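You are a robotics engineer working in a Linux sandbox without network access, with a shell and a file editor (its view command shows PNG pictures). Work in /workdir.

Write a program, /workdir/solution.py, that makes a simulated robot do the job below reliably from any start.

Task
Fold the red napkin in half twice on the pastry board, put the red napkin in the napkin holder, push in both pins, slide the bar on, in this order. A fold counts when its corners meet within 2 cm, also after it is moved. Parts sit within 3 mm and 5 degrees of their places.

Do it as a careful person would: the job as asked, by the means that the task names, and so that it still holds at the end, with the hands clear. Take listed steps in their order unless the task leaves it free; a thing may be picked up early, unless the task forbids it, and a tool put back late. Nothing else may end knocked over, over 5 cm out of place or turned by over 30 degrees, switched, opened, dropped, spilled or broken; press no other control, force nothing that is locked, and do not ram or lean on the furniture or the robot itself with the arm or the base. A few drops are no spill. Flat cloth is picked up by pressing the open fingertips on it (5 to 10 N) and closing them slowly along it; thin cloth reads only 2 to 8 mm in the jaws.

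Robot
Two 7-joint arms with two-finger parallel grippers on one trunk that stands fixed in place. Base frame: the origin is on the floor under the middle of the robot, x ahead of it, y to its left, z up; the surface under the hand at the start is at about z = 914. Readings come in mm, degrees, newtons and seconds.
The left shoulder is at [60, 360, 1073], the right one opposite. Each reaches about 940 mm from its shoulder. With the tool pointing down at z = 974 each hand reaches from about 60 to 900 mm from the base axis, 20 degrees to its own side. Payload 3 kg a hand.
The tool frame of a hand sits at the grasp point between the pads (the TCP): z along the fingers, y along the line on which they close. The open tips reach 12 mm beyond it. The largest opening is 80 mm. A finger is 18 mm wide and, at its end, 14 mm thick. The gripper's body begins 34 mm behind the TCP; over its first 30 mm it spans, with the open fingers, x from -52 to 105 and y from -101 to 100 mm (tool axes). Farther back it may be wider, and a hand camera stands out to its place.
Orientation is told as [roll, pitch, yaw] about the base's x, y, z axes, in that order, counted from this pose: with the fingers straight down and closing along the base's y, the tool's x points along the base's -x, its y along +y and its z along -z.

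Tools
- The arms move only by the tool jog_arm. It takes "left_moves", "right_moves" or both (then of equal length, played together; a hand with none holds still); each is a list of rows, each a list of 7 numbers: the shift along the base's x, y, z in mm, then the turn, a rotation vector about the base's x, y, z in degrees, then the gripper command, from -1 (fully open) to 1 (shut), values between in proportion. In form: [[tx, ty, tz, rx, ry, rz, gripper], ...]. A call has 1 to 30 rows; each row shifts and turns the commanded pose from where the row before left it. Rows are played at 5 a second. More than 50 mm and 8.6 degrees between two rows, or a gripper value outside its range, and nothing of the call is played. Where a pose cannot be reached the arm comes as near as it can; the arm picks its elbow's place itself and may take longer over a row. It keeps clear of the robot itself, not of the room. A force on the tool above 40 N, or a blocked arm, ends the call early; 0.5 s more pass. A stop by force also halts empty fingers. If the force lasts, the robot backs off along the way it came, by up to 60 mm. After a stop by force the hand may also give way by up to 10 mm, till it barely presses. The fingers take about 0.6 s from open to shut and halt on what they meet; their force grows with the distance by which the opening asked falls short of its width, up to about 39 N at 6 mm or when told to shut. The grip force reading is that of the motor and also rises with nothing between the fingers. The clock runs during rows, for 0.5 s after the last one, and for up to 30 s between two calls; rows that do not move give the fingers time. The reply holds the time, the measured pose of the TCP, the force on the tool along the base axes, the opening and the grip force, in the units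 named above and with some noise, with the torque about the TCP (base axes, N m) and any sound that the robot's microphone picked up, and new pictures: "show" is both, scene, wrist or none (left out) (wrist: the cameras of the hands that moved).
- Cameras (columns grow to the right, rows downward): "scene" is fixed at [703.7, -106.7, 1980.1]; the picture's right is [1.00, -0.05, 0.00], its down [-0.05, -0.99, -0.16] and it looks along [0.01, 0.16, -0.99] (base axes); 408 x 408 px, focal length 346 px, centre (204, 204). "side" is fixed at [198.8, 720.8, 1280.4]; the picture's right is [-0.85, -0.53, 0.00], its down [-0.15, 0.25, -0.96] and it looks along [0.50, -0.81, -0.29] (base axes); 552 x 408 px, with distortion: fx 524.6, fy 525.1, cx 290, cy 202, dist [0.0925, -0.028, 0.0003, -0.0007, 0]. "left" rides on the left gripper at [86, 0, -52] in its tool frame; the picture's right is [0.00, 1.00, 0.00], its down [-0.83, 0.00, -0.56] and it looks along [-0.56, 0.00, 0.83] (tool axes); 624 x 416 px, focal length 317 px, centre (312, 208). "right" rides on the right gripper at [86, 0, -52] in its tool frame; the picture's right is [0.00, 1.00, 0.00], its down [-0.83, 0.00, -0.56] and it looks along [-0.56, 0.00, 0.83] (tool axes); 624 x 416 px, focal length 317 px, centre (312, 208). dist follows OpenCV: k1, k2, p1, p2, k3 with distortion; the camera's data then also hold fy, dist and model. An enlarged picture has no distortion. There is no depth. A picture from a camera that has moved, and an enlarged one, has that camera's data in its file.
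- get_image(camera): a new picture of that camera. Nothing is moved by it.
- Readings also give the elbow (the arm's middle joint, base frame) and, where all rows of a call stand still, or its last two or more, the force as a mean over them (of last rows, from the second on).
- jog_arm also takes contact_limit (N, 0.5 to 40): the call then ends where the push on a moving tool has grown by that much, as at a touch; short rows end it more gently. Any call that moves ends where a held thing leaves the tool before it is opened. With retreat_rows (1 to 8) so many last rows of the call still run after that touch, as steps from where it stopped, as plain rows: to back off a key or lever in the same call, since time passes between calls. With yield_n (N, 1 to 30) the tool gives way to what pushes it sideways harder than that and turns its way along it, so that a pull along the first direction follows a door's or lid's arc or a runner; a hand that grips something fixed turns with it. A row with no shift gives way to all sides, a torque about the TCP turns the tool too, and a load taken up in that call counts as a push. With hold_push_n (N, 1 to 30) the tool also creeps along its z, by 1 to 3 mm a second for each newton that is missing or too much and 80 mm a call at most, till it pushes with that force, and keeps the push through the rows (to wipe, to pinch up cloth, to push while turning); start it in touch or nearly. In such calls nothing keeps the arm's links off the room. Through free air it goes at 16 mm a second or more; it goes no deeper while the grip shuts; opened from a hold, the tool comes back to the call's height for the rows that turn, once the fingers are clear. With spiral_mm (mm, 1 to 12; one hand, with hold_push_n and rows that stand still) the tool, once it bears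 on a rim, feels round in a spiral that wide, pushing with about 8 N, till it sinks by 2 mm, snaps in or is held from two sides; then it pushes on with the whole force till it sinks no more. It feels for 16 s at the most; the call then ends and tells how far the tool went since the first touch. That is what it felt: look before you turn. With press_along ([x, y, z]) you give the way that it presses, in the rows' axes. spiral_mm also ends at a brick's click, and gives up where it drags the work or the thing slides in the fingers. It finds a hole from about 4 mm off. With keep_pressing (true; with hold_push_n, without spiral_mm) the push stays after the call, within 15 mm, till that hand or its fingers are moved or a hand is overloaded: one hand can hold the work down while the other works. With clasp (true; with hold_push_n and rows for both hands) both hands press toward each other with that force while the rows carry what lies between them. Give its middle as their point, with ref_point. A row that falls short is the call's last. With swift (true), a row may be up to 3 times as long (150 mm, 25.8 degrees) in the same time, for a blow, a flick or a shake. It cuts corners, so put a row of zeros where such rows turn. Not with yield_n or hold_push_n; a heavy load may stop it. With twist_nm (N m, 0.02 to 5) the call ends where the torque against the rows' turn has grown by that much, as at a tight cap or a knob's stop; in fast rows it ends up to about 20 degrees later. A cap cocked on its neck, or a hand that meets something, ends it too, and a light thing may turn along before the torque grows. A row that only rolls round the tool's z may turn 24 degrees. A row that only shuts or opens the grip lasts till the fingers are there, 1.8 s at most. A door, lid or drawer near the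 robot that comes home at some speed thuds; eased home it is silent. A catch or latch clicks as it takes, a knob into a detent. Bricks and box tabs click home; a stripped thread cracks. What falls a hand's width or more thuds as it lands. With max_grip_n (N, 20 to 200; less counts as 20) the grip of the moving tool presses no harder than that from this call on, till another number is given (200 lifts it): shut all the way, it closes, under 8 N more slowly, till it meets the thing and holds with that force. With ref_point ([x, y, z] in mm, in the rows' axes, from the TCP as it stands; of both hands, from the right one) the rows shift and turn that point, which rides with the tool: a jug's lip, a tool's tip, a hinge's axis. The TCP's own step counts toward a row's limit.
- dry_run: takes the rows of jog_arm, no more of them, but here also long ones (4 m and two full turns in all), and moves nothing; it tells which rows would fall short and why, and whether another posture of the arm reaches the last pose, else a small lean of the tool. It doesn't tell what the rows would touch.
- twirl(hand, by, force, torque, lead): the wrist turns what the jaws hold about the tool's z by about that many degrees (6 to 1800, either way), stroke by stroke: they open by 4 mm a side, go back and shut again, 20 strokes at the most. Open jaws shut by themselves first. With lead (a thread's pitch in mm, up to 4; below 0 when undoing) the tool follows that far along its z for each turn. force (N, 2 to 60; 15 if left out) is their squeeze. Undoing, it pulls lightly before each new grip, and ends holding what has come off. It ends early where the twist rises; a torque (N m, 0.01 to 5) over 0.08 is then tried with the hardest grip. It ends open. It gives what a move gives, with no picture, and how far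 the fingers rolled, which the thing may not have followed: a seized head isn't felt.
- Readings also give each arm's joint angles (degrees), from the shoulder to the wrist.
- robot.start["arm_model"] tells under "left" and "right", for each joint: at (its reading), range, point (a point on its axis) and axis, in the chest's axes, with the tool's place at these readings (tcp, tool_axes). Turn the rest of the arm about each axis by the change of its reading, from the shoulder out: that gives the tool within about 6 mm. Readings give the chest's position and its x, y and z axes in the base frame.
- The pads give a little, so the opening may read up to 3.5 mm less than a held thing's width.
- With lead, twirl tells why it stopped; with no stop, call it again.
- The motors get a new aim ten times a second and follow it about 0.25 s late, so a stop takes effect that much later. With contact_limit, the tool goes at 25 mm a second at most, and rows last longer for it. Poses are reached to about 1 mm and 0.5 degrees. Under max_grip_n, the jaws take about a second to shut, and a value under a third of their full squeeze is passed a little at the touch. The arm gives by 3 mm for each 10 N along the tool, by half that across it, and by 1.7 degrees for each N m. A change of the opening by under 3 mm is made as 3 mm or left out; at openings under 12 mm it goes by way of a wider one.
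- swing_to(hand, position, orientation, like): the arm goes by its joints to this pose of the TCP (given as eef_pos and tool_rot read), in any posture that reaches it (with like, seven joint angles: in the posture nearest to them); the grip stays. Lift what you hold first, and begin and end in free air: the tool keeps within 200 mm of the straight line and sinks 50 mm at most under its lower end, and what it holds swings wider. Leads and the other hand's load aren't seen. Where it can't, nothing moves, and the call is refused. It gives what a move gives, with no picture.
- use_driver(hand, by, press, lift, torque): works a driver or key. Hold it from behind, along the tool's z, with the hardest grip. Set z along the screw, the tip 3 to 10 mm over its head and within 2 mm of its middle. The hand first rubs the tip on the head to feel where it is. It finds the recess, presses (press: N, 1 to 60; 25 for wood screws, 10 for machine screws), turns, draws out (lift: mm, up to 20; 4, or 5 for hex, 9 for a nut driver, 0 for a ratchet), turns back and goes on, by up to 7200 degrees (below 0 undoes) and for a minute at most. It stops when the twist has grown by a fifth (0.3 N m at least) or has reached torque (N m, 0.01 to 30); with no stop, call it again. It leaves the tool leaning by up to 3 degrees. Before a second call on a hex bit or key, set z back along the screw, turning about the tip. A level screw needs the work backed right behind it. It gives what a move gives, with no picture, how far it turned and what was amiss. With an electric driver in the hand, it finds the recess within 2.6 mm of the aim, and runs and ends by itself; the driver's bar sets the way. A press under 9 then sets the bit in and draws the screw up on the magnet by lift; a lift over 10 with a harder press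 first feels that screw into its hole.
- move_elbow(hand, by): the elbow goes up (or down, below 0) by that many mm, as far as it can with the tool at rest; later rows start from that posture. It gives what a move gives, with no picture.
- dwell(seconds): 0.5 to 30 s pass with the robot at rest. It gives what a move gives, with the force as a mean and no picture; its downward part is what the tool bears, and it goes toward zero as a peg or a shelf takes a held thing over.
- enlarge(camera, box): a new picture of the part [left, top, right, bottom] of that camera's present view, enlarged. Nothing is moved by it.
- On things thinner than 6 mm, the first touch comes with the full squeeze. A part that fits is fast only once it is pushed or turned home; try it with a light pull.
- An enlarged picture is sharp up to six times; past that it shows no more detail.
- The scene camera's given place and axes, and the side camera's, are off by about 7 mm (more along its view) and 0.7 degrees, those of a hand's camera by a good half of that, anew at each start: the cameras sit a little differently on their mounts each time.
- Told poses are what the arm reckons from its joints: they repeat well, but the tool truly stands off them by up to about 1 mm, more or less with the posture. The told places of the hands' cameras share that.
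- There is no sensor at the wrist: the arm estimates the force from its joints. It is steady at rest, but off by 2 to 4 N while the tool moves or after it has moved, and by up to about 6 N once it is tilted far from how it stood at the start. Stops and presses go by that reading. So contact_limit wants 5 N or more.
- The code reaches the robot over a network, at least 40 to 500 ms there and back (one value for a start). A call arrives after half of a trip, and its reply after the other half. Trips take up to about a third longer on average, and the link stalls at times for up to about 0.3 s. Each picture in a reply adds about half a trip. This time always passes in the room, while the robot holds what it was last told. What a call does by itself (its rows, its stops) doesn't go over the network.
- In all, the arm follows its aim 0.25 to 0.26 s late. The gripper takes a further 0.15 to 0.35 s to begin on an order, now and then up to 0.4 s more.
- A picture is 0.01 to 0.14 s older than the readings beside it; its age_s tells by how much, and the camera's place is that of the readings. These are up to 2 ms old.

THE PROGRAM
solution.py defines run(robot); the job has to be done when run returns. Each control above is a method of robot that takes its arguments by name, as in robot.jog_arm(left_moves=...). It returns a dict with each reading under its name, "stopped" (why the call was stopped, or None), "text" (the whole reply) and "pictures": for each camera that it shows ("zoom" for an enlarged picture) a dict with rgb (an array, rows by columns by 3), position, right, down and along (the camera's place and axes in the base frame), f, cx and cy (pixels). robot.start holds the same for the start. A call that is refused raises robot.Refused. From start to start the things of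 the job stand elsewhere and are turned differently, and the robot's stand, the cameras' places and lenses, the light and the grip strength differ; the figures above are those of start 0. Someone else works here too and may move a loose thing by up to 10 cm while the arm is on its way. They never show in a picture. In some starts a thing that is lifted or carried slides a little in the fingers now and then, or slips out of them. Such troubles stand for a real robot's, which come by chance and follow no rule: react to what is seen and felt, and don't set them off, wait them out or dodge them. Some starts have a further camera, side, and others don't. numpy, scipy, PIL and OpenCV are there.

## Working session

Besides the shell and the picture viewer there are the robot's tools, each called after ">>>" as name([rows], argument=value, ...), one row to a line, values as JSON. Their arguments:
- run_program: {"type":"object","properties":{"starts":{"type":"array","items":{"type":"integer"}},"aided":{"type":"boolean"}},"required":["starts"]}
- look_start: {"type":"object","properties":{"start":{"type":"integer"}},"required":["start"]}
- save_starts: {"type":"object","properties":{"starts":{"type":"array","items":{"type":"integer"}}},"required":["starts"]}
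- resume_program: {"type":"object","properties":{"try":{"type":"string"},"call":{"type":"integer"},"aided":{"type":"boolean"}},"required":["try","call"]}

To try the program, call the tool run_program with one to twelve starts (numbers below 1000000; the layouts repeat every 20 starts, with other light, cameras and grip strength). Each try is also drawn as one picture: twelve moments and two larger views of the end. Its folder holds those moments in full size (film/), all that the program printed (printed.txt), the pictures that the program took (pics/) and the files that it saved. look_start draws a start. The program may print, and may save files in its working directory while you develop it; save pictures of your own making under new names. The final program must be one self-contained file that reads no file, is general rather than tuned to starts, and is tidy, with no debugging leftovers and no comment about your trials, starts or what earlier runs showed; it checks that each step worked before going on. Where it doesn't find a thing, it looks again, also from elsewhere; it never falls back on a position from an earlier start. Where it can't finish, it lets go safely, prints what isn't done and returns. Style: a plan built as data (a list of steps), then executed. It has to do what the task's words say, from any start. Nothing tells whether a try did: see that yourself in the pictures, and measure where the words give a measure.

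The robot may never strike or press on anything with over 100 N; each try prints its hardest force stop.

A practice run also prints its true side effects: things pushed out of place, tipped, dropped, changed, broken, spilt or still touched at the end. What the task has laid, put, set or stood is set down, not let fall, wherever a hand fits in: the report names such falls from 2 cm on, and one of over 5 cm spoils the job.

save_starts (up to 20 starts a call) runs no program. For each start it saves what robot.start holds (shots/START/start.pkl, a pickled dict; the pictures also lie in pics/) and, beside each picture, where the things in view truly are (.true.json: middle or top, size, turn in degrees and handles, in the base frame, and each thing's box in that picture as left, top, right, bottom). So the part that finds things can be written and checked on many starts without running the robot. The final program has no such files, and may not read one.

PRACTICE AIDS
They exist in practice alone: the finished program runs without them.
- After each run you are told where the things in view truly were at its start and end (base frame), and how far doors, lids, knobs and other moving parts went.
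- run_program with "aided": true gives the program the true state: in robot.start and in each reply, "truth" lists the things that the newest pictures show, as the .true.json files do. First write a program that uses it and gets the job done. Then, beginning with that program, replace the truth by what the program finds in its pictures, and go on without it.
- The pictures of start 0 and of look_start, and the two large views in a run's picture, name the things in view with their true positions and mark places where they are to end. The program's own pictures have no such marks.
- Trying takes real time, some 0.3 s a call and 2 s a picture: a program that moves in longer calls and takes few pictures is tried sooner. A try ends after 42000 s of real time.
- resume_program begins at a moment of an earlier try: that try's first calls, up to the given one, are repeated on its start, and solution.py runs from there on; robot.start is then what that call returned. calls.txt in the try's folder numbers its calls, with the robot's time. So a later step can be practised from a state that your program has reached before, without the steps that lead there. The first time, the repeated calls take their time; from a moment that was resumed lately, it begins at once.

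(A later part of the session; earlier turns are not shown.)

```bash
cd /workdir && cat src/1_head.py src/2_arms.py
```

```text
"""Fold the napkin twice, lay it in its holder, push in the pins, slide the bar on.

Everything is found with the two hand cameras, which are first calibrated on the counter.
Neither arm reaches both the parts and the holder, so the left hand sets each part down on
the cleared board and the right hand takes it from there.
Units are mm, degrees and newtons, in the base frame.
"""
import itertools
import math
from contextlib import suppress
from functools import partial
from typing import Callable, NamedTuple, Optional

import cv2
import numpy as np
from numpy.lib.stride_tricks import sliding_window_view
from scipy.optimize import least_squares, minimize
from scipy.spatial.transform import Rotation

LEFT, RIGHT = HANDS = ("left", "right")
SIDE = {LEFT: 1, RIGHT: -1}
OTHER = {LEFT: RIGHT, RIGHT: LEFT}
X, Y, Z = np.eye(3)

# The robot.
DOWN = np.diag([-1.0, 1.0, -1.0])
SHOULDER = {h: np.array([60.0, 360.0 * SIDE[h], 1073.0]) for h in HANDS}
FLANGE, WRIST_OFFSET, WRIST_REACH = 207, 88, 703
TIP = 12                # from the TCP to the fingertips
FINGER = (18, 14)       # width and thickness of a fingertip
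STIFFNESS = 2.3         # N for each mm that a hand is told to go into a surface
EMPTY_GAP = 0.9         # shut jaws that read less hold nothing

# The things.
COUNTER = 914
NAPKIN = 298
BOARD_SIZE, BOARD_TOP = 350, COUNTER + 12
HOLDER_FLOOR, HOLDER_TOP, HOLDER_INSIDE = COUNTER + 8, COUNTER + 26, 210
BLOCK_TOP, BLOCK_DEPTH = COUNTER + 20, 16
PIN_LENGTH, PIN_RADIUS, PIN_SPACING, SOCKET_DEPTH = 56, 4, 232, 18
BAR_LENGTH, BAR_WIDTH, BAR_HEIGHT = 254, 22, 18
PIN_SHOWING = {BOARD_TOP: PIN_LENGTH, BLOCK_TOP: PIN_LENGTH - BLOCK_DEPTH,
               HOLDER_TOP: PIN_LENGTH - SOCKET_DEPTH}


class Failed(Exception):
    """A step did not work."""


class Lost(Failed):
    """A thing is nowhere to be seen, so that there is no use in trying again."""


# ---------------------------------------------------------------- geometry

def vec(*values):
    return np.array(values, float)


def norm(v):
    return float(np.linalg.norm(v))


def unit(v):
    return v / norm(v)


def at(p, z):
    return vec(p[0], p[1], z)


def heading(v):
    return math.degrees(math.atan2(v[1], v[0]))


def toward(angle):
    return vec(math.cos(math.radians(angle)), math.sin(math.radians(angle)), 0)


def wrap(angle, period):
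    return (angle + period / 2) % period - period / 2


def turn(rotvec):
    return Rotation.from_rotvec(rotvec, degrees=True).as_matrix()


def turn_between(a, b):
    return Rotation.from_matrix(b @ a.T).as_rotvec(degrees=True)


def tool(yaw, lean=0.0, azimuth=None):
    """Axes of a hand that points down, yawed, with its fingers then leant toward an azimuth."""
    azimuth = yaw if azimuth is None else azimuth
    return turn(lean * toward(azimuth - 90)) @ turn(yaw * Z) @ DOWN


def in_reach(hand, p, axes):
    z = axes[:, 2]
    d = p - FLANGE * z - SHOULDER[hand]
    return math.hypot(d @ z, norm(d - (d @ z) * z) - WRIST_OFFSET) < WRIST_REACH


def least_lean(hand, *stops):
    """The smallest lean with which a hand reaches every (point, yaw, azimuth)."""
    for lean in range(41):
        if all(in_reach(hand, p, tool(yaw, lean, azimuth)) for p, yaw, azimuth in stops):
            return lean
    raise Failed(f"the {hand} hand does not reach that far")


def tip_drop(axes, gap):
    """How far the lowest corner of the fingertips lies below the TCP."""
    return float(np.abs(axes[2]) @ [FINGER[0] / 2, gap / 2 + FINGER[1], TIP])


class Rect(NamedTuple):
    """A level rectangle: u runs along its length and w across it, to the left of u."""
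    centre: np.ndarray
    yaw: float
    length: float = 0.0
    width: float = 0.0

    @property
    def u(self):
        return toward(self.yaw)

    @property
    def w(self):
        return toward(self.yaw + 90)

    def point(self, along, across=0.0, up=0.0):
        return self.centre + self.u * along + self.w * across + Z * up

    def corner(self, end, side):
        return self.point(end * self.length / 2, side * self.width / 2)

    def corners(self):
        return np.array([self.corner(end, side) for end in (-1, 1) for side in (-1, 1)])

    def margin(self, p):
        """How far points lie inside the nearest edge."""
        d = p - self.centre
        return np.minimum(self.length / 2 - np.abs(d @ self.u), self.width / 2 - np.abs(d @ self.w))


def bounding_rect(points, yaw=0.0):
    """The smallest rectangle round the points, with u within 45 degrees of yaw."""
    yaw += wrap(cv2.minAreaRect(points[:, :2].astype(np.float32))[2] - yaw, 90)
    axes = turn(yaw * Z)
    low, high = (points @ axes).min(0), (points @ axes).max(0)
    return Rect(axes @ (low + high) / 2, yaw, *(high - low)[:2])


# ---------------------------------------------------------------- motion

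class Arms:
    """Moves the hands to absolute poses, keeping track of what they were last told."""

    def __init__(self, robot):
        self.robot = robot
        self.reply = robot.start
        self.aim = {h: self.pose(h) for h in HANDS}
        self.opening = dict.fromkeys(HANDS, 80)

    def pos(self, hand):
        return vec(*self.reply[hand + "_eef_pos"])

    def pose(self, hand):
        angles = self.reply[hand + "_tool_rot"]
        return self.pos(hand), Rotation.from_euler("xyz", angles, degrees=True).as_matrix() @ DOWN

    def gap(self, hand):
        return self.reply[hand + "_finger_gap"]

    def load(self, hand):
        return self.reply[hand + "_contact_force"][2]

    def holds(self, hand):
        return self.opening[hand] == 0 and self.gap(hand) > EMPTY_GAP

    def play(self, paths, open_to=None, **options):
        """Play equally long lists of poses. Tells whether the hands got to their end.

        With open_to, the jaws open evenly on the way.
        """
        count = len(next(iter(paths.values())))
        grips = {h: 1 - np.linspace(self.opening[h], open_to or self.opening[h], count + 1)[1:] / 40
                 for h in paths}
        self.opening.update({h: open_to or self.opening[h] for h in paths})
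        for first in range(0, count, 30):
            moves = {}
            for hand, path in paths.items():
                poses = [self.aim[hand]] + path[first:first + 30]
                moves[hand + "_moves"] = [
                    np.r_[q - p, turn_between(a, b), grip].tolist()
                    for (p, a), (q, b), grip in zip(poses, poses[1:], grips[hand][first:])]
                self.aim[hand] = poses[-1]
            self.reply = self.robot.jog_arm(**moves, **options)
            astray = any(norm(self.aim[h][0] - self.pos(h)) > 22 for h in paths)
            if self.reply["stopped"] or "out of reach" in self.reply["text"] or astray:
                self.aim.update({h: self.pose(h) for h in paths})
                return False
        return True

    def attempt(self, goals, step=40.0, turn_step=8.2, **options):
        """Take each hand through (waypoints..., end axes or None) in straight lines."""
        routes = {h: [self.aim[h][0], *goal[:-1]] for h, goal in goals.items()}
        turns = {h: np.zeros(3) if goal[-1] is None else turn_between(self.aim[h][1], goal[-1])
                 for h, goal in goals.items()}
        legs = np.max([np.linalg.norm(np.diff(r, axis=0), axis=1) for r in routes.values()], 0)
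        legs += 1e-3
        rows = max(legs.sum() / step, max(norm(t) for t in turns.values()) / turn_step)
        counts = np.ceil(rows * legs / legs.sum()).astype(int)
        paths = {}
        for hand, route in routes.items():
            points = [a + (b - a) * k / n for a, b, n in zip(route, route[1:], counts)
                      for k in range(1, n + 1)]
            paths[hand] = [(p, turn(turns[hand] * k / len(points)) @ self.aim[hand][1])
                           for k, p in enumerate(points, 1)]
        return self.play(paths, **options)

    def move(self, goals, step=40.0, **options):
        if not self.attempt(goals, step, **options):
            raise Failed(self.reply["stopped"] or "a hand fell short of its goal")

    def settle(self, hands):
        """In free air, take out what is left between the aim and the measured pose."""
        for _ in range(3):
            paths = {h: [self.aim[h]] for h in hands
                     if norm((self.aim[h][0] - self.pos(h)) * vec(1, 1, 0.5)) > 0.7
                     or norm(turn_between(self.aim[h][1], self.pose(h)[1])) > 0.35}
            if not paths:
                return
            self.aim.update({h: self.pose(h) for h in paths})
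            self.play(paths)

    def shift(self, offsets, step=40.0):
        self.move({h: (self.aim[h][0] + d, None) for h, d in offsets.items()}, step)

    def jaws(self, hands, opening, rows=1):
        self.opening.update(dict.fromkeys(hands, opening))
        self.play({h: [self.aim[h]] * rows for h in hands})

    def press(self, forces, surface, spots=None):
        """Lower the fingertips on a surface till each hand pushes with its force.

        Gives for each hand the commanded height at which it would just touch.
        """
        spots = spots or {h: self.aim[h][0] for h in forces}
        level = {h: surface + tip_drop(self.aim[h][1], self.opening[h]) for h in forces}
        self.move({h: (at(spots[h], level[h] + 22), at(spots[h], level[h] + 5), None)
                   for h in forces}, step=25)
        free = {h: self.load(h) for h in forces}
        down = {h: 5 + forces[h] / STIFFNESS for h in forces}
        for _ in range(6):
            self.shift({h: -Z * d for h, d in down.items()}, step=4)
            push = {h: self.load(h) - free[h] for h in forces}
            down = {h: float(np.clip((forces[h] - push[h]) / STIFFNESS, -2.5, 2.5))
                    for h in forces if not -1.5 < push[h] - forces[h] < 2}
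            if not down:
                return {h: self.aim[h][0][2] + push[h] / STIFFNESS for h in forces}
        raise Failed("the fingertips do not settle on the surface")

    def feel_in(self, hand):
        """Feel round in a small spiral till the held part drops into place."""
        self.play({hand: [self.aim[hand]] * 2}, hold_push_n=12, spiral_mm=4)
        self.aim[hand] = self.pose(hand)
```

```bash
cd /workdir && cat src/4_cloth.py
```

```text
# ---------------------------------------------------------------- the job

class Job:
    """The robot, and what it has found out so far."""

    def __init__(self, robot):
        self.robot = robot
        self.arms = Arms(robot)
        self.mount = {h: np.zeros(6) for h in HANDS}
        self.stone = {}
        self.board = self.holder = self.napkin = None
        self.views = []         # the pictures of the last survey
        self.outline = None     # the napkin's edge in them
        self.surveyed = None    # the arms' reply at that time
        self.attempt = 0        # how often the present step has been tried before
        self.last_seen = None   # where the part of the present step was last known to be

    def view(self, hand):
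        picture = self.robot.get_image(camera=hand)["pictures"][hand]
        if hand not in self.stone:
            self.stone[hand] = stone_tone(picture["rgb"])
        return View(picture, self.arms.pose(hand), self.arms.gap(hand), self.mount[hand],
                    self.stone[hand])


def mirrored(hand, x, y, z, yaw, lean=0.0, azimuth=0.0):
    """A pose given for the left hand, as either hand takes it on its own side."""
    side = SIDE[hand]
    return vec(x, y * side, z), tool(yaw * side, lean, azimuth * side)


def aside(hand):
    return mirrored(hand, 600, 330, 1090, -90)


def reaching(hand, p, yaw, azimuth=None):
    """The most upright axes with that yaw in which a hand reaches a point."""
    azimuth = heading(p - SHOULDER[hand]) if azimuth is None else azimuth
    return tool(yaw, least_lean(hand, (p, yaw, azimuth)), azimuth)


def calibrate(job):
    views = {h: [] for h in HANDS}
    for pose in [(560, 230, 1150, 0), (660, 190, 1030, -60, 20, 120), (700, 210, 1060, -70),
                 (660, 190, 1020, -150)]:
        job.arms.move({h: mirrored(h, *pose) for h in HANDS})
        for hand in HANDS:
            views[hand].append(job.view(hand))
    job.mount = {h: fit_mount(views[h]) for h in HANDS}


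# ---------------------------------------------------------------- the napkin

CLOTH_TCP = BOARD_TOP + TIP
GX = 10
HANG = 142      # the height at which a napkin held by its crease hangs clear of the board
# Legs (lean of the hand at the end, [(distance back, height), ...]) by which it is laid down.
FIRST_LAY = [(12, [(0, HANG)]), (4, [(4, 132), (66, 116)]), (12, [(118, 72), (175, 8)])]
SECOND_LAY = [(0, [(0, HANG + 6), (3, 140), (60, 128), (105, 123)]), (12, [(152, 74), (210, 8)])]


def look_at_board(job):
    for x, y, z in [(700, 130, 1130), (740, 170, 1230), (640, 230, 1230)]:
        job.arms.opening.update(dict.fromkeys(HANDS, 80))
        job.arms.move({h: mirrored(h, x, y, z, -90) for h in HANDS})
        views = [job.view(h) for h in HANDS]
        with suppress(Failed):
            job.board = find_board(views)
            return views
    raise Failed("the pastry board is not in view")


def survey(job):
    """The napkin as it lies on the board; it is looked at anew once the arms have moved."""
    if job.surveyed is not job.arms.reply:
        job.views = look_at_board(job)
        job.outline = napkin_outline(job.views, job.board)
        job.napkin = napkin_rect(job.outline, job.board.yaw)
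        job.surveyed = job.arms.reply
    return job.napkin


def measures(job, length, width):
    """Whether the napkin's outline has these shares of its full size."""
    napkin = survey(job)
    return all(-28 < size - share * NAPKIN < 14
               for size, share in ((napkin.length, length), (napkin.width, width)))


def check_unmoved(job):
    """A last look from close by, before the fingers go down on the napkin."""
    area = job.napkin._replace(length=job.napkin.length + 80, width=job.napkin.width + 80)
    if agreement(job.views, [job.view(RIGHT)], area) < 0.45:
        raise Failed("the napkin has been moved")


def check_held(job, hands):
    for hand in hands:
        if not job.arms.holds(hand):
            raise Failed(f"the {hand} hand holds nothing")


def pinch(job, hands, opening):
    """Press the open fingertips on the cloth and shut them along it."""
    arms = job.arms
    arms.opening.update(dict.fromkeys(hands, opening))
    arms.press(dict.fromkeys(hands, 7.5), BOARD_TOP + 1)
    arms.jaws(hands, 0, rows=2)


def raise_ridge(job, hand):
    """Buckle two layers together from wide apart; a plain pinch would miss the lower one."""
    arms = job.arms
    arms.press({hand: 9}, BOARD_TOP + 1)
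    arms.play({hand: [arms.aim[hand]] * 7}, open_to=56)
    arms.shift({hand: 20 * Z}, step=10)


def hang_and_lay(job, way, grips, legs):
    """Lift a ridge till both halves hang, then lay them down as one, going back along a way.

    grips gives for each hand its place across the way and its axes.
    """
    arms = job.arms
    for lean, leg in legs:
        check_held(job, grips)
        arms.move({h: (*[way.point(-back, across, up) for back, up in leg],
                       turn(-lean * way.w) @ axes) for h, (across, axes) in grips.items()}, step=12)
    check_held(job, grips)
    arms.jaws(grips, 50)
    arms.shift(dict.fromkeys(grips, 50 * Z - 12 * way.u), step=15)


def on_middle_line(job, across):
    """A point halfway along the open napkin. An end that hangs off the board is no guide."""
    napkin, guesses = job.napkin, []
    margins = {end: job.board.margin(napkin.point(end * NAPKIN / 2, across)) for end in (-1, 1)}
    along, beside = ((job.outline - napkin.point(0, across)) @ np.c_[napkin.u, napkin.w]).T
    for end, margin in margins.items():
        middles = along[(np.abs(beside) < 40) & (end * along > 120)] - end * NAPKIN / 2
        if middles.size and margin >= min(0, max(margins.values())):
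            guesses.append(np.median(middles))
    if not guesses:
        raise Failed("the napkin's edge is not in view")
    return napkin.point(np.mean(guesses), across)


def fold_once(job):
    """Both hands lift the open napkin by the line across its middle."""
    if not measures(job, 1, 1):
        raise Failed("the napkin does not lie open")
    arms, board, napkin, inset = job.arms, job.board, job.napkin, 45
    arms.opening.update(dict.fromkeys(HANDS, 38))
    arms.move({h: (on_middle_line(job, (napkin.width / 2 - inset) * SIDE[h]) + 55 * Z,
                   tool(napkin.yaw - 90 * SIDE[h])) for h in HANDS})
    check_unmoved(job)
    pinch(job, HANDS, 38)
    arms.shift(dict.fromkeys(HANDS, 20 * Z), step=10)
    way = Rect(at(board.point(np.clip(805 - board.centre[0], 5, 60), 8), CLOTH_TCP), board.yaw)
    grips = {h: ((NAPKIN / 2 - inset - 2) * SIDE[h], tool(way.yaw - 90 * SIDE[h])) for h in HANDS}
    hang_and_lay(job, way, grips, FIRST_LAY)


def fold_again(job):
    """The right hand lifts the strip by its middle and lays the new crease toward the holder."""
    if not measures(job, 0.5, 1):
        raise Failed("the napkin does not lie folded in half")
    arms, board, napkin = job.arms, job.board, job.napkin
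    end = at(board.point(-70, -135), CLOTH_TCP)
    ways = [Rect(end + 205 * toward(yaw), yaw) for yaw in board.yaw + np.arange(90, 115)]
    way = next((w for w in ways if in_reach(RIGHT, w.point(0, 0, HANG), DOWN)), ways[-1])
    axes = reaching(RIGHT, napkin.point(GX, 0, 150), napkin.yaw, napkin.yaw)
    arms.move({RIGHT: (napkin.point(GX, 0, 45), axes), LEFT: aside(LEFT)})
    check_unmoved(job)
    raise_ridge(job, RIGHT)
    pinch(job, [RIGHT], 20)
    arms.shift({RIGHT: 125 * Z}, step=12)
    axes = reaching(RIGHT, way.point(0, 0, HANG), way.yaw - 90)
    hang_and_lay(job, way, {RIGHT: (0, axes)}, SECOND_LAY)


def slide_napkin(job, hand, centre, by, surface, end_yaw):
    """Press on the napkin's middle with open fingers, then shift and turn it as one piece."""
    arms = job.arms
    lean = least_lean(hand, (centre + 50 * Z, end_yaw, end_yaw))
    arms.opening[hand] = 80
    arms.move({hand: (at(job.napkin.centre, surface + 60), tool(end_yaw - by, lean)),
               OTHER[hand]: aside(OTHER[hand])})
    arms.press({hand: 8}, surface)
    goal = at(centre, arms.aim[hand][0][2])
    for yaw in (end_yaw - 0.45 * by, end_yaw):
        arms.move({hand: (goal, tool(yaw, lean))}, step=10, turn_step=6.5)
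    arms.shift({hand: 50 * Z})


def look_for_holder(job):
    """Find the holder with the right hand's camera. Gives the view that showed it."""
    middle = job.holder.centre if job.holder else vec(690, -325, 0)
    for x, y, z in [(0, -45, 1095), (0, -120, 1190), (-40, 20, 1190)]:
        job.arms.opening[RIGHT] = 80
        job.arms.move({RIGHT: (at(middle + vec(x, y, 0), z), tool(90)), LEFT: aside(LEFT)})
        view = job.view(RIGHT)
        with suppress(Failed):
            job.holder = find_holder([view])
            return view
    raise Failed("the napkin holder is not in view")


def carry_napkin(job):
    """Take the crease that faces the holder and draw the square in, low, so that it stays flat.

    One finger holds the layers down while the other turns the crease up against it.
    """
    arms, napkin, holder = job.arms, job.napkin, job.holder
    opening, flap = 32 + 4 * job.attempt, 18 + 4 * job.attempt
    pinned = napkin.point(0, flap - napkin.width / 2)
    arms.opening[RIGHT] = opening
    arms.move({RIGHT: (at(pinned - opening / 2 * napkin.w, CLOTH_TCP + 60),
                       tool(napkin.yaw, 3, napkin.yaw + 90))})
    check_unmoved(job)
    touch = arms.press({RIGHT: 5}, BOARD_TOP + 3)[RIGHT]
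    arms.attempt({RIGHT: (at(pinned - 7 * napkin.w, arms.aim[RIGHT][0][2]), None)}, 2, open_to=14)
    arms.attempt({RIGHT: (at(pinned - 6 * napkin.w, touch - 1), None)})
    arms.jaws([RIGHT], 0)
    check_held(job, [RIGHT])
    arms.move({RIGHT: (at(arms.aim[RIGHT][0] - 25 * napkin.w, CLOTH_TCP + 40), None)}, step=12)
    check_held(job, [RIGHT])
    end = holder.point(0, 10 - napkin.width / 2)
    way = [(110, CLOTH_TCP + 40), (30, CLOTH_TCP + 25), (0, HOLDER_FLOOR + TIP + 7)]
    arms.move({RIGHT: (*[at(end + y * holder.w, z) for y, z in way], tool(holder.yaw))}, step=16)
    check_held(job, [RIGHT])
    arms.jaws([RIGHT], 30)
    arms.shift({RIGHT: 50 * Z}, step=20)
    job.napkin = napkin._replace(centre=holder.centre)


def centred_in_holder(job):
    view = look_for_holder(job)
    holder = job.holder
    napkin = job.napkin = find_checks([view], holder.point(0, 0, 8), holder.yaw)
    return norm((napkin.centre - holder.centre)[:2]) < 18 and abs(napkin.yaw - holder.yaw) < 8


def centre_napkin(job):
    by = job.holder.yaw - job.napkin.yaw
    slide_napkin(job, RIGHT, job.holder.centre, by, HOLDER_FLOOR + 4, 90)
```

```bash
cd /workdir && cat src/5_parts.py src/6_plan.py
```

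```text
# ---------------------------------------------------------------- the pins and the bar

CARRY = COUNTER + 34    # the height at which a part's underside clears what lies on the counter
OVER_PINS = HOLDER_TOP + PIN_SHOWING[HOLDER_TOP] + 10
PIN_HOLD = 45           # from a pin's foot to the TCP
PIN_SAG = 22            # how far a pin can slide down and still be held
BAR_HOLD = 15           # from the bar's underside to the TCP
BAR_MEAN = (BAR_WIDTH + BAR_HEIGHT) / 2     # a bar that reads narrower lies on its side
SEARCH_SPOTS = [(700, 350), (620, 450), (790, 430), (600, 290), (790, 250), (690, 530),
                (680, 120), (680, -80), (660, -260), (660, -420), (830, 60), (830, -200)]


def relay(job):
    """A spot on the board that both hands reach."""
    return job.board.point(70 - BOARD_SIZE / 2)


def socket(job, end):
    return at(job.holder.point(end * PIN_SPACING / 2), HOLDER_TOP)


def ground(job, p):
    """About how high a thing lies at a point."""
    if job.holder.margin(p) > -20:
        return (HOLDER_FLOOR + HOLDER_TOP) / 2
    return BOARD_TOP if job.board.margin(p) > 0 else COUNTER


def search(job, height, finder):
    """Hold the nearer hand over one spot after another till finder(job, hand) gives something."""
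    spots = SEARCH_SPOTS
    if job.last_seen is not None:
        look_at_board(job)
        spots = [job.last_seen, *sorted(spots, key=lambda spot: norm(spot - job.last_seen[:2]))]
    for z, spot in itertools.product((height, height - 35), spots):
        hand, p = LEFT if spot[1] > 0 else RIGHT, at(spot, z)
        job.arms.opening[hand] = 80
        with suppress(Failed):
            job.arms.move({hand: (p, reaching(hand, p + 40 * X, -90 * SIDE[hand])),
                           OTHER[hand]: aside(OTHER[hand])})
            return hand, finder(job, hand)
    raise Lost("the part is nowhere to be seen")


def nearest(points, p, within, name):
    best = min(points, key=lambda q: norm((q - p)[:2]), default=None)
    if best is None or norm((best - p)[:2]) > within:
        raise Failed(f"{name} is not where it should be")
    return best


def exact_socket(view, guess):
    return nearest(find_rings([view], Rect(guess, 0, 40, 40), 0.2), guess, 8, "the socket")


def lower(job, hand, z, limit=7, step=2):
    """Go down toward a height till something is met. Gives the height that is reached."""
    arms = job.arms
    arms.attempt({hand: (at(arms.aim[hand][0], z), None)}, step, contact_limit=limit)
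    return arms.pos(hand)[2]


def check_width(job, hand, width):
    if abs(job.arms.gap(hand) - width) > 3.5:
        raise Failed(f"the part is not in the {hand} hand")


def take(job, hand, width, z):
    """Shut the fingers on a part and lift it."""
    job.arms.jaws([hand], 0)
    check_width(job, hand, width)
    job.arms.move({hand: (at(job.arms.aim[hand][0], z), None)}, step=12)


def let_go(job, hand, rise):
    job.arms.jaws([hand], max(32, job.arms.gap(hand) + 10))
    job.arms.shift({hand: rise * Z}, step=20)


def set_on_board(job, hand, yaw=-90):
    """Set the held part down at the relay spot, by feel."""
    arms, spot, width = job.arms, relay(job), job.arms.gap(hand)
    arms.move({hand: (at(spot, arms.aim[hand][0][2]), tool(job.board.yaw + yaw * SIDE[hand]))}, 30)
    check_width(job, hand, width)
    lower(job, hand, COUNTER + TIP - 4, limit=8)
    job.last_seen = spot
    let_go(job, hand, 45)


def grip_pin(job, hand, foot):
    """Home in on an upright pin, take it by its top and lift it clear."""
    arms, top = job.arms, foot[2] + PIN_SHOWING[foot[2]]
    arms.opening[hand] = 32
    for _ in range(4):
        arms.move({hand: (at(foot, top + 32), tool(-90 * SIDE[hand]))})
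        guess, foot = foot, nearest(upright_pins(job.view(hand), foot[2]), foot, 150, "the pin")
        if norm(foot - guess) < 8:
            break
    arms.move({hand: (at(foot, top + 17), None)}, step=20)
    arms.settle([hand])
    z = top - PIN_LENGTH + PIN_HOLD
    if lower(job, hand, z, limit=10, step=5) > z + 4:
        raise Failed("the fingers do not get round the pin")
    take(job, hand, 2 * PIN_RADIUS, BLOCK_TOP + PIN_SAG + PIN_HOLD)


def look_for_pin(job, hand):
    """A pin that is not yet in the holder. Seen from above, an upright one has no length.

    It takes two views, since in a single one a lying pin can pass for an upright one.
    """
    views = []
    for by in (-35, 70):
        job.arms.shift({hand: by * X})
        views.append(job.view(hand))
    feet = [p for ground in (BOARD_TOP, BLOCK_TOP)
            for p, q in itertools.product(*[upright_pins(view, ground) for view in views])
            if norm(p - q) < 7 and (job.board.margin(p) > 0) == (ground == BOARD_TOP)
            and min(norm(p - socket(job, end)) for end in (-1, 1)) > 20]
    if feet:
        return Rect(min(feet, key=lambda p: norm(p - relay(job))), 0)
    return lying_pin(*views)


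def reach_down(job, hand, spot, axes, opening):
    """Bring the open fingertips down beside a lying pin. Tells whether they got low enough."""
    arms, drop = job.arms, tip_drop(axes, opening)
    arms.opening[hand] = opening
    arms.move({hand: (spot + 75 * Z, axes)})
    arms.move({hand: (spot + (drop + 26) * Z, None)}, step=20)
    arms.settle([hand])
    tips = lower(job, hand, spot[2] + drop - 12) - drop
    arms.move({hand: (arms.pos(hand) + 0.7 * Z, None)})
    return tips < spot[2] + 2


def bring_lying_pin(job, hand, pin):
    """Take a lying pin to the board, by its sides or its ends, as things beside it allow."""
    grips = [(pin.point(along), 0, 2 * PIN_RADIUS) for along in (0, 18, -18)]
    grips += [(pin.point(0, beside), -90, PIN_LENGTH) for beside in (0, 7, -7)]
    for spot, by, width in grips:
        yaw = wrap(pin.yaw + by + 90, 180) - 90 * SIDE[hand]
        if reach_down(job, hand, spot, reaching(hand, spot, yaw), width + 12):
            take(job, hand, width, CARRY + TIP)
            return set_on_board(job, hand, by)
    raise Failed("the fingers do not get down to the pin")


def stand_up_pin(job, hand, pin):
    """Take a lying pin by one end and swing the hand till the pin stands near the board's edge."""
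    arms, side, lean = job.arms, SIDE[hand], 12
    yaw = wrap(pin.yaw + 110 * side, 180) - 110 * side
    if not reach_down(job, hand, pin.centre - 22 * toward(yaw), tool(yaw, lean), 28):
        raise Failed("the fingers do not get down to the pin")
    take(job, hand, 2 * PIN_RADIUS, BOARD_TOP + 30)
    spot = job.board.point(25 - BOARD_SIZE / 2, 40 * side)
    arms.move({hand: (spot + 30 * Z, tool(180, lean))})
    arms.move({hand: (spot + 58 * Z, tool(180, lean - 45))})
    arms.move({hand: (spot + 62 * Z, tool(180, lean - 90))})
    arms.settle([hand])
    lower(job, hand, BOARD_TOP + 38, limit=6, step=1)
    arms.jaws([hand], 32)
    job.last_seen = spot
    arms.move({hand: (spot + vec(-25, 0, 56), spot + vec(-25, 0, 120), None)}, step=15)
    arms.move({hand: (spot + 130 * Z, tool(180))})
    arms.move({hand: (spot + 130 * Z, tool(-90 * side))})


def fetch_pin(job):
    """Stand a pin on the board, out of the block or from wherever it has fallen."""
    for _ in range(5):
        hand, pin = search(job, 1080, look_for_pin)
        job.last_seen = pin.centre
        handy = job.board.margin(pin.centre) > 25 and norm(pin.centre - relay(job)) < 65
        if not pin.length:
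            if not handy:
                grip_pin(job, hand, pin.centre)
                set_on_board(job, hand)
            return
        (stand_up_pin if handy else bring_lying_pin)(job, hand, pin)
    raise Failed("the pin does not stay upright")


def insert_pin(job, end):
    """The right hand takes the pin from the board and feeds it into a socket."""
    arms, rim, goal = job.arms, HOLDER_TOP + PIN_HOLD, socket(job, end)
    arms.move({LEFT: aside(LEFT), RIGHT: (at(relay(job) - 100 * Y, 1040), tool(90))})
    grip_pin(job, RIGHT, at(job.last_seen, BOARD_TOP))
    for _ in range(3):
        arms.move({RIGHT: (at(goal, rim + 28), None)}, step=30)
        view, guess = job.view(RIGHT), goal
        rings = find_rings([view], Rect(guess, 0, 240, 240), 1.0)
        goal = exact_socket(view, nearest(rings, guess, 112, "the socket"))
        if norm(goal - guess) < 8:
            break
    arms.move({RIGHT: (at(goal, rim + PIN_SAG), None)}, step=15)
    arms.settle([RIGHT])
    check_width(job, RIGHT, 2 * PIN_RADIUS)
    if lower(job, RIGHT, rim - SOCKET_DEPTH + 2) > rim - 5:
        arms.feel_in(RIGHT)
    if arms.pos(RIGHT)[2] > rim - 1.2:
        raise Failed("the pin does not enter its socket")
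    let_go(job, RIGHT, 45)


def pin_stands(job, end):
    """Whether a pin stands in the near (-1) or the far socket."""
    feet = upright_pins(look_for_holder(job), HOLDER_TOP)
    return any(norm(foot - socket(job, end)) < 10 for foot in feet)


def push_pin_home(job, end):
    """Press on the pin's head with shut fingers; their height tells whether it is home."""
    arms, head = job.arms, socket(job, end) + PIN_SHOWING[HOLDER_TOP] * Z
    arms.opening[RIGHT] = 0
    arms.move({RIGHT: (head + (TIP + 20) * Z, tool(90))})
    proud = lower(job, RIGHT, head[2] + TIP - 12, limit=26, step=3) - TIP - head[2]
    arms.shift({RIGHT: 40 * Z})
    if not -5 < proud < 2:
        raise Failed(f"the pin's head is {proud:.0f} mm from its place")


def grip_bar(job, hand, bar, yaw, places=(0,)):
    """Lift the bar at the first place along it where the fingers get round it. Gives the place."""
    arms, z = job.arms, bar.centre[2] + BAR_HOLD
    arms.opening[hand] = 32
    for along in places:
        arms.move({hand: (bar.point(along, 0, 60), tool(yaw))})
        arms.move({hand: (bar.point(along, 0, 38), None)})
        arms.settle([hand])
        if lower(job, hand, z, limit=10, step=5) < z + 5:
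            by_the_pins = job.holder.margin(bar.centre) > -60
            take(job, hand, BAR_MEAN, BAR_HOLD + (OVER_PINS if by_the_pins else CARRY))
            return along
        arms.move({hand: (bar.point(along, 0, 60), None)})
    raise Failed("the fingers do not get round the bar")


def look_for_bar(job, hand):
    """The bar, if it is in view, as a second look from close by shows it."""
    bar = find_bar(job.view(hand), partial(ground, job))
    for _ in range(3):
        across = wrap(bar.yaw + 90 + 45 * SIDE[hand], 180) - 45 * SIDE[hand]
        p = bar.centre - 30 * toward(across) + 125 * Z
        job.arms.move({hand: (p, reaching(hand, p, across))})
        guess, bar = bar, find_bar(job.view(hand), partial(ground, job), bar.centre)
        if norm(bar.centre - guess.centre) < 15:
            return bar
    raise Failed("the bar is not where it seemed to be")


def tip_bar_over(job, hand):
    """Tilt a bar that lies on its side at the relay spot, then nudge it over in a loose grip."""
    arms, board = job.arms, job.board
    edge = relay(job) - BAR_HEIGHT / 2 * board.u
    hold = BAR_HEIGHT / 2 * board.u + (BAR_WIDTH + 3) * Z
    arms.move({hand: (edge + hold, None)}, step=12)
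    arms.jaws([hand], 0)
    check_width(job, hand, BAR_HEIGHT)
    tilts = [turn(-angle * board.w) for angle in (14, 28)]
    arms.move({hand: (*[edge + tilt @ hold for tilt in tilts], tilts[-1] @ arms.aim[hand][1])})
    arms.opening[hand] = BAR_HEIGHT
    arms.attempt({hand: (arms.aim[hand][0] - 24 * board.u, None)}, step=2, open_to=28)
    arms.shift({hand: 30 * Z - 25 * board.u}, step=6)


def fetch_bar(job):
    """Lay the bar across the board, with its middle at the relay spot and its holes upright."""
    for _ in range(4):
        hand, bar = search(job, 1120, look_for_bar)
        yaw = wrap(bar.yaw + 60 * SIDE[hand], 180) - 60 * SIDE[hand]
        place = grip_bar(job, hand, bar, yaw, (0, 25, -25, 45, -45))
        flat = job.arms.gap(hand) > BAR_MEAN
        set_on_board(job, hand)
        if not flat:
            tip_bar_over(job, hand)
        elif place == 0:
            return
    raise Failed("the bar stays on its side")


def slide_bar_on(job):
    """The right hand takes the bar from the board and lowers it over both pins.

    Bar and pins are each seen a quarter turn before the hand's pose at them, so that what is
    left of the camera's error cancels.
    """
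    arms, spot, home, above = job.arms, relay(job), HOLDER_TOP + BAR_HOLD, OVER_PINS + BAR_HOLD
    arms.opening[RIGHT] = 32
    arms.move({LEFT: aside(LEFT), RIGHT: (at(spot - 120 * Y, 1040), tool(50))})
    arms.move({RIGHT: (spot + vec(-35, 0, BAR_HEIGHT + 68), tool(0))})
    bar = bar_on_board(job.view(RIGHT), spot)
    grip_bar(job, RIGHT, bar, wrap(bar.yaw - 90, 180) + 90)
    way = [(190, arms.aim[RIGHT][0][2]), (140, above), (-40, above)]
    arms.move({RIGHT: (*[at(job.holder.point(0, y), z) for y, z in way],
                       tool(job.holder.yaw + 90))}, step=30)
    view = job.view(RIGHT)
    job.holder = find_holder([view])
    near, far = [exact_socket(view, socket(job, end)) for end in (-1, 1)]
    arms.move({RIGHT: (at((near + far) / 2, above - 2), tool(heading(far - near) + 180))})
    arms.settle([RIGHT])
    check_width(job, RIGHT, BAR_WIDTH)
    if lower(job, RIGHT, home - 4, limit=9) > home + 4:
        arms.feel_in(RIGHT)
    if arms.pos(RIGHT)[2] > home + 12:
        raise Failed("the bar does not slide down the pins")
    let_go(job, RIGHT, 60)


def bar_is_on(job):
    job.arms.opening[RIGHT] = 80
    job.arms.move({RIGHT: (at(job.holder.point(0, -30), 1095), tool(90)), LEFT: aside(LEFT)})
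    view = job.view(RIGHT)
    face = Rect(at(job.holder.centre, HOLDER_TOP + BAR_HEIGHT), job.holder.yaw, BAR_LENGTH,
                BAR_WIDTH)
    return bar_likeness(view, face) > 2


def stand_clear(job):
    job.arms.opening.update(dict.fromkeys(HANDS, 80))
    job.arms.move({h: aside(h) for h in HANDS})


# ---------------------------------------------------------------- the plan

class Step(NamedTuple):
    """Actions to run in turn, and again if one fails or the goal is not seen to be reached."""
    name: str
    actions: list
    goal: Optional[Callable] = None
    tries: int = 3


PLAN = [
    Step("calibrate the hand cameras", [calibrate]),
    Step("fold the napkin in half", [fold_once], partial(measures, length=0.5, width=1)),
    Step("fold the napkin in half again", [fold_again], partial(measures, length=0.5, width=0.5)),
    Step("put the napkin in the holder", [survey, look_for_holder, carry_napkin]),
    Step("centre the napkin in the holder", [centre_napkin], centred_in_holder),
    Step("put in the far pin", [fetch_pin, partial(insert_pin, end=1)],
         partial(pin_stands, end=1), tries=12),
    Step("push the far pin home", [look_for_holder, partial(push_pin_home, end=1)]),
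    Step("put in the near pin", [fetch_pin, partial(insert_pin, end=-1)],
         partial(pin_stands, end=-1), tries=12),
    Step("push the near pin home", [look_for_holder, partial(push_pin_home, end=-1)]),
    Step("slide the bar on", [fetch_bar, slide_bar_on], bar_is_on, tries=12),
    Step("take the hands away", [stand_clear]),
]


def back_off(job):
    """Set down whatever is held, let go and raise the hands."""
    arms = job.arms
    for hand in HANDS:
        if arms.opening[hand] == 0:
            job.last_seen = arms.pos(hand)
        if arms.holds(hand) and arms.gap(hand) > 6.5:
            with suppress(Failed):
                arms.move({hand: (at(arms.pos(hand), OVER_PINS + BAR_HOLD), None)}, step=10)
                set_on_board(job, hand)
            job.last_seen = arms.pos(hand)
        if arms.holds(hand):
            lower(job, hand, COUNTER + TIP, step=4)
        arms.jaws([hand], min(80, arms.gap(hand) + 30))
        arms.attempt({hand: (at(arms.pos(hand), max(arms.pos(hand)[2], 1040)), None)})


def carry_out(job, step):
    """Tells whether the step's goal was reached."""
    job.last_seen = None
    for job.attempt in range(step.tries + 1):
        try:
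            if step.goal and step.goal(job):
                return True
            if job.attempt < step.tries:
                for action in step.actions:
                    action(job)
                if not step.goal:
                    return True
        except (Failed, job.robot.Refused) as trouble:
            print(f"{step.name}: {trouble}")
            back_off(job)
            if isinstance(trouble, Lost):
                break
    return False


def run(robot):
    job = Job(robot)
    for number, step in enumerate(PLAN):
        if not carry_out(job, step):
            print("Not done:", "; ".join(left.name for left in PLAN[number:]))
            return
    print("Done.")
```

```bash
cd /workdir && cp -r src src_v8 && cat dev/vary.py; echo ------; cat dev/res.py; echo -----; diff src_v7/4_cloth.py src/4_cloth.py; ls runs/057_start27 runs/057_start27/pics; cat runs/057_start27/printed.txt | cut -c1-200 | head -70
```

```text
SHOTS=['fold_once','fold_again','carry_napkin','centre_napkin']
PROBE=[]
TRACE=['find_board','napkin_rect','find_holder','find_checks']
def VARY(key): pass
_held=check_held
def check_held(job,hands):
    p=np.mean([job.arms.pos(h) for h in hands],0); job.robot.shot(f'p{job.robot.n:03d}',job,at(p,(p[2]+930)/2),70*len(hands))
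    O=np.array(job.robot.nap['own_corners']); log('HELD',job.robot.tag[0],[job.arms.gap(h) for h in hands],'03',_s(O[0]-O[3]),'12',_s(O[1]-O[2]),'32',_s(O[3]-O[2]),'z',_s(O[:,2]-926))
    _held(job,hands)
TRACE+=['agreement','upright_pins','exact_socket','find_bar','bar_on_board','lying_pin']
def close(job,name,box=(192,260,432,416)):
    s=job.robot; s.n+=1; L=s.r.enlarge(camera='right',box=list(box)); s.note(L)
    im=L['pictures']['zoom']['rgb'][:,:,::-1].astype(float)
    cv2.imwrite(f'z{s.n:03d}_{name}.png',np.uint8(255*np.clip(im/np.percentile(im,99),0,1)**.6))
def VARY(key):
    global GX
    GX=[0,10][key%2==0]; log('VARY',GX)
def stroke_flat(job):
    arms,holder=job.arms,job.holder
    arms.move({RIGHT:(at(arms.aim[RIGHT][0],HOLDER_FLOOR+TIP+7),None)},step=20)
    arms.attempt({RIGHT:(arms.aim[RIGHT][0]-45*holder.w,None)},step=8)
    arms.shift({RIGHT:50*Z})
SHOTS.append('stroke_flat')
TEST=PLAN[:4]+[Step('s',[stroke_flat])]
------
import re,glob,sys
for d in sorted(glob.glob(sys.argv[1])):
    o=[]
    for l in open(d+'/log.txt'):
        w=l.split()
        if l.startswith('VARY'): o.append(' '.join(w[1:]))
        elif l.startswith('FAIL'): o.append('FAIL '+l.split('(')[1][1:22])
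        elif l.startswith('RES') and (len(sys.argv)<3 or w[1] in sys.argv[2:]):
            n=''.join(x[0] for x in w[1].split('_'))
            o.append(f"{n} {w[3]} {w[5]}" if w[2]=='03' else f"{n} [{w[3]}] {w[4]} {w[5]} {w[7]}")
    print(d[5:].replace('_start','/'),' | '.join(o))
-----
12a13
>         self.outline = None     # the napkin's edge in them
53a55
> GX = 10
57c59
< SECOND_LAY = [(0, [(0, HANG), (3, 131), (60, 118), (105, 114)]), (12, [(150, 68), (205, 8)])]
---
> SECOND_LAY = [(0, [(0, HANG + 6), (3, 140), (60, 128), (105, 123)]), (12, [(152, 74), (210, 8)])]
75c77,78
<         job.napkin = napkin_rect(napkin_outline(job.views, job.board), job.board.yaw)
---
>         job.outline = napkin_outline(job.views, job.board)
>         job.napkin = napkin_rect(job.outline, job.board.yaw)
100,101c103,104
< def gather(job, hand):
<     """Draw all layers under the open fingertips up into a ridge, then grip that by its sides."""
---
> def pinch(job, hands, opening):
>     """Press the open fingertips on the cloth and shut them along it."""
103,106c106,116
<     touch = arms.press({hand: 9}, BOARD_TOP + 1)[hand]
<     arms.play({hand: [arms.aim[hand]] * 12}, open_to=38)
<     arms.move({hand: (at(arms.aim[hand][0], touch + 5), None)}, step=6)
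<     arms.jaws([hand], 0)
---
>     arms.opening.update(dict.fromkeys(hands, opening))
>     arms.press(dict.fromkeys(hands, 7.5), BOARD_TOP + 1)
>     arms.jaws(hands, 0, rows=2)
> 
> 
> def raise_ridge(job, hand):
>     """Buckle two layers together from wide apart; a plain pinch would miss the lower one."""
>     arms = job.arms
>     arms.press({hand: 9}, BOARD_TOP + 1)
>     arms.play({hand: [arms.aim[hand]] * 7}, open_to=56)
>     arms.shift({hand: 20 * Z}, step=10)
123a134,147
> def on_middle_line(job, across):
>     """A point halfway along the open napkin. An end that hangs off the board is no guide."""
>     napkin, guesses = job.napkin, []
>     margins = {end: job.board.margin(napkin.point(end * NAPKIN / 2, across)) for end in (-1, 1)}
>     along, beside = ((job.outline - napkin.point(0, across)) @ np.c_[napkin.u, napkin.w]).T
>     for end, margin in margins.items():
>         middles = along[(np.abs(beside) < 40) & (end * along > 120)] - end * NAPKIN / 2
>         if middles.size and margin >= min(0, max(margins.values())):
>             guesses.append(np.median(middles))
>     if not guesses:
>         raise Failed("the napkin's edge is not in view")
>     return napkin.point(np.mean(guesses), across)
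> 
> 
129,130c153,154
<     arms.opening.update(dict.fromkeys(HANDS, 40))
<     arms.move({h: (napkin.point(0, (napkin.width / 2 - inset) * SIDE[h], 55),
---
>     arms.opening.update(dict.fromkeys(HANDS, 38))
>     arms.move({h: (on_middle_line(job, (napkin.width / 2 - inset) * SIDE[h]) + 55 * Z,
133,134c157
<     arms.press(dict.fromkeys(HANDS, 7), BOARD_TOP + 1)
<     arms.jaws(HANDS, 0, rows=2)
---
>     pinch(job, HANDS, 38)
149,150c172,173
<     axes = reaching(RIGHT, napkin.point(10, 0, 135), napkin.yaw, napkin.yaw)
<     arms.move({RIGHT: (napkin.point(10, 0, 45), axes), LEFT: aside(LEFT)})
---
>     axes = reaching(RIGHT, napkin.point(GX, 0, 150), napkin.yaw, napkin.yaw)
>     arms.move({RIGHT: (napkin.point(GX, 0, 45), axes), LEFT: aside(LEFT)})
152,153c175,177
<     gather(job, RIGHT)
<     arms.shift({RIGHT: 110 * Z}, step=12)
---
>     raise_ridge(job, RIGHT)
>     pinch(job, [RIGHT], 20)
>     arms.shift({RIGHT: 125 * Z}, step=12)
199c223
<     arms.move({RIGHT: (at(pinned - 6 * napkin.w, touch - 1), None)})
---
>     arms.attempt({RIGHT: (at(pinned - 6 * napkin.w, touch - 1), None)})
runs/057_start27:
calls.txt
film
film.png
log.txt
pics
printed.txt
s_fold_again.png
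s_fold_once.png
s_p022.png
s_p024.png
s_p026.png
s_p028.png
s_p046.png
s_p048.png
s_p050.png
solution.py
state_0.pkl
state_12.pkl
state_15.pkl
state_32.pkl
state_35.pkl
state_54.pkl
state_57.pkl
state_62.pkl
state_65.pkl
state_70.pkl
v002_calibrate_l.pkl
v002_calibrate_l.png
v003_calibrate_r.pkl
v003_calibrate_r.png
v005_calibrate_l.pkl
v005_calibrate_l.png
v006_calibrate_r.pkl
v006_calibrate_r.png
v008_calibrate_l.pkl
v008_calibrate_l.png
v009_calibrate_r.pkl
v009_calibrate_r.png
v011_calibrate_l.pkl
v011_calibrate_l.png
v012_calibrate_r.pkl
v012_calibrate_r.png
v014_measures_l.pkl
v014_measures_l.png
v015_measures_r.pkl
v015_measures_r.png
v017_fold_once_r.pkl
v017_fold_once_r.png
v034_measures_l.pkl
v034_measures_l.png
v035_measures_r.pkl
v035_measures_r.png
v037_fold_again_r.pkl
v037_fold_again_r.png
v056_measures_l.pkl
v056_measures_l.png
v057_measures_r.pkl
v057_measures_r.png
v064_measures_l.pkl
v064_measures_l.png
v065_measures_r.pkl
v065_measures_r.png
v072_measures_l.pkl
v072_measures_l.png
v073_measures_r.pkl
v073_measures_r.png

runs/057_start27/pics:
000_left.json
000_left.png
000_right.json
000_right.png
000_scene.json
000_scene.png
000_side.json
000_side.png
002_left.json
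002_left.png
003_right.json
003_right.png
006_left.json
006_left.png
007_right.json
007_right.png
009_left.json
009_left.png
010_right.json
010_right.png
013_left.json
013_left.png
014_right.json
014_right.png
017_left.json
017_left.png
018_right.json
018_right.png
020_right.json
020_right.png
028_zoom.json
028_zoom.png
030_zoom.json
030_zoom.png
033_zoom.json
033_zoom.png
036_zoom.json
036_zoom.png
039_zoom.json
039_zoom.png
042_left.json
042_left.png
043_right.json
043_right.png
045_right.json
045_right.png
058_zoom.json
058_zoom.png
060_zoom.json
060_zoom.png
063_zoom.json
063_zoom.png
066_zoom.json
066_zoom.png
069_left.json
069_left.png
070_right.json
070_right.png
071_zoom.json
071_zoom.png
078_left.json
078_left.png
079_right.json
079_right.png
080_zoom.json
080_zoom.png
087_left.json
087_left.png
088_right.json
088_right.png
fold the napkin in half again: the napkin does not lie folded in half
fold the napkin in half again: the napkin does not lie folded in half
Not done: fold the napkin in half again; put the napkin in the holder; s
```

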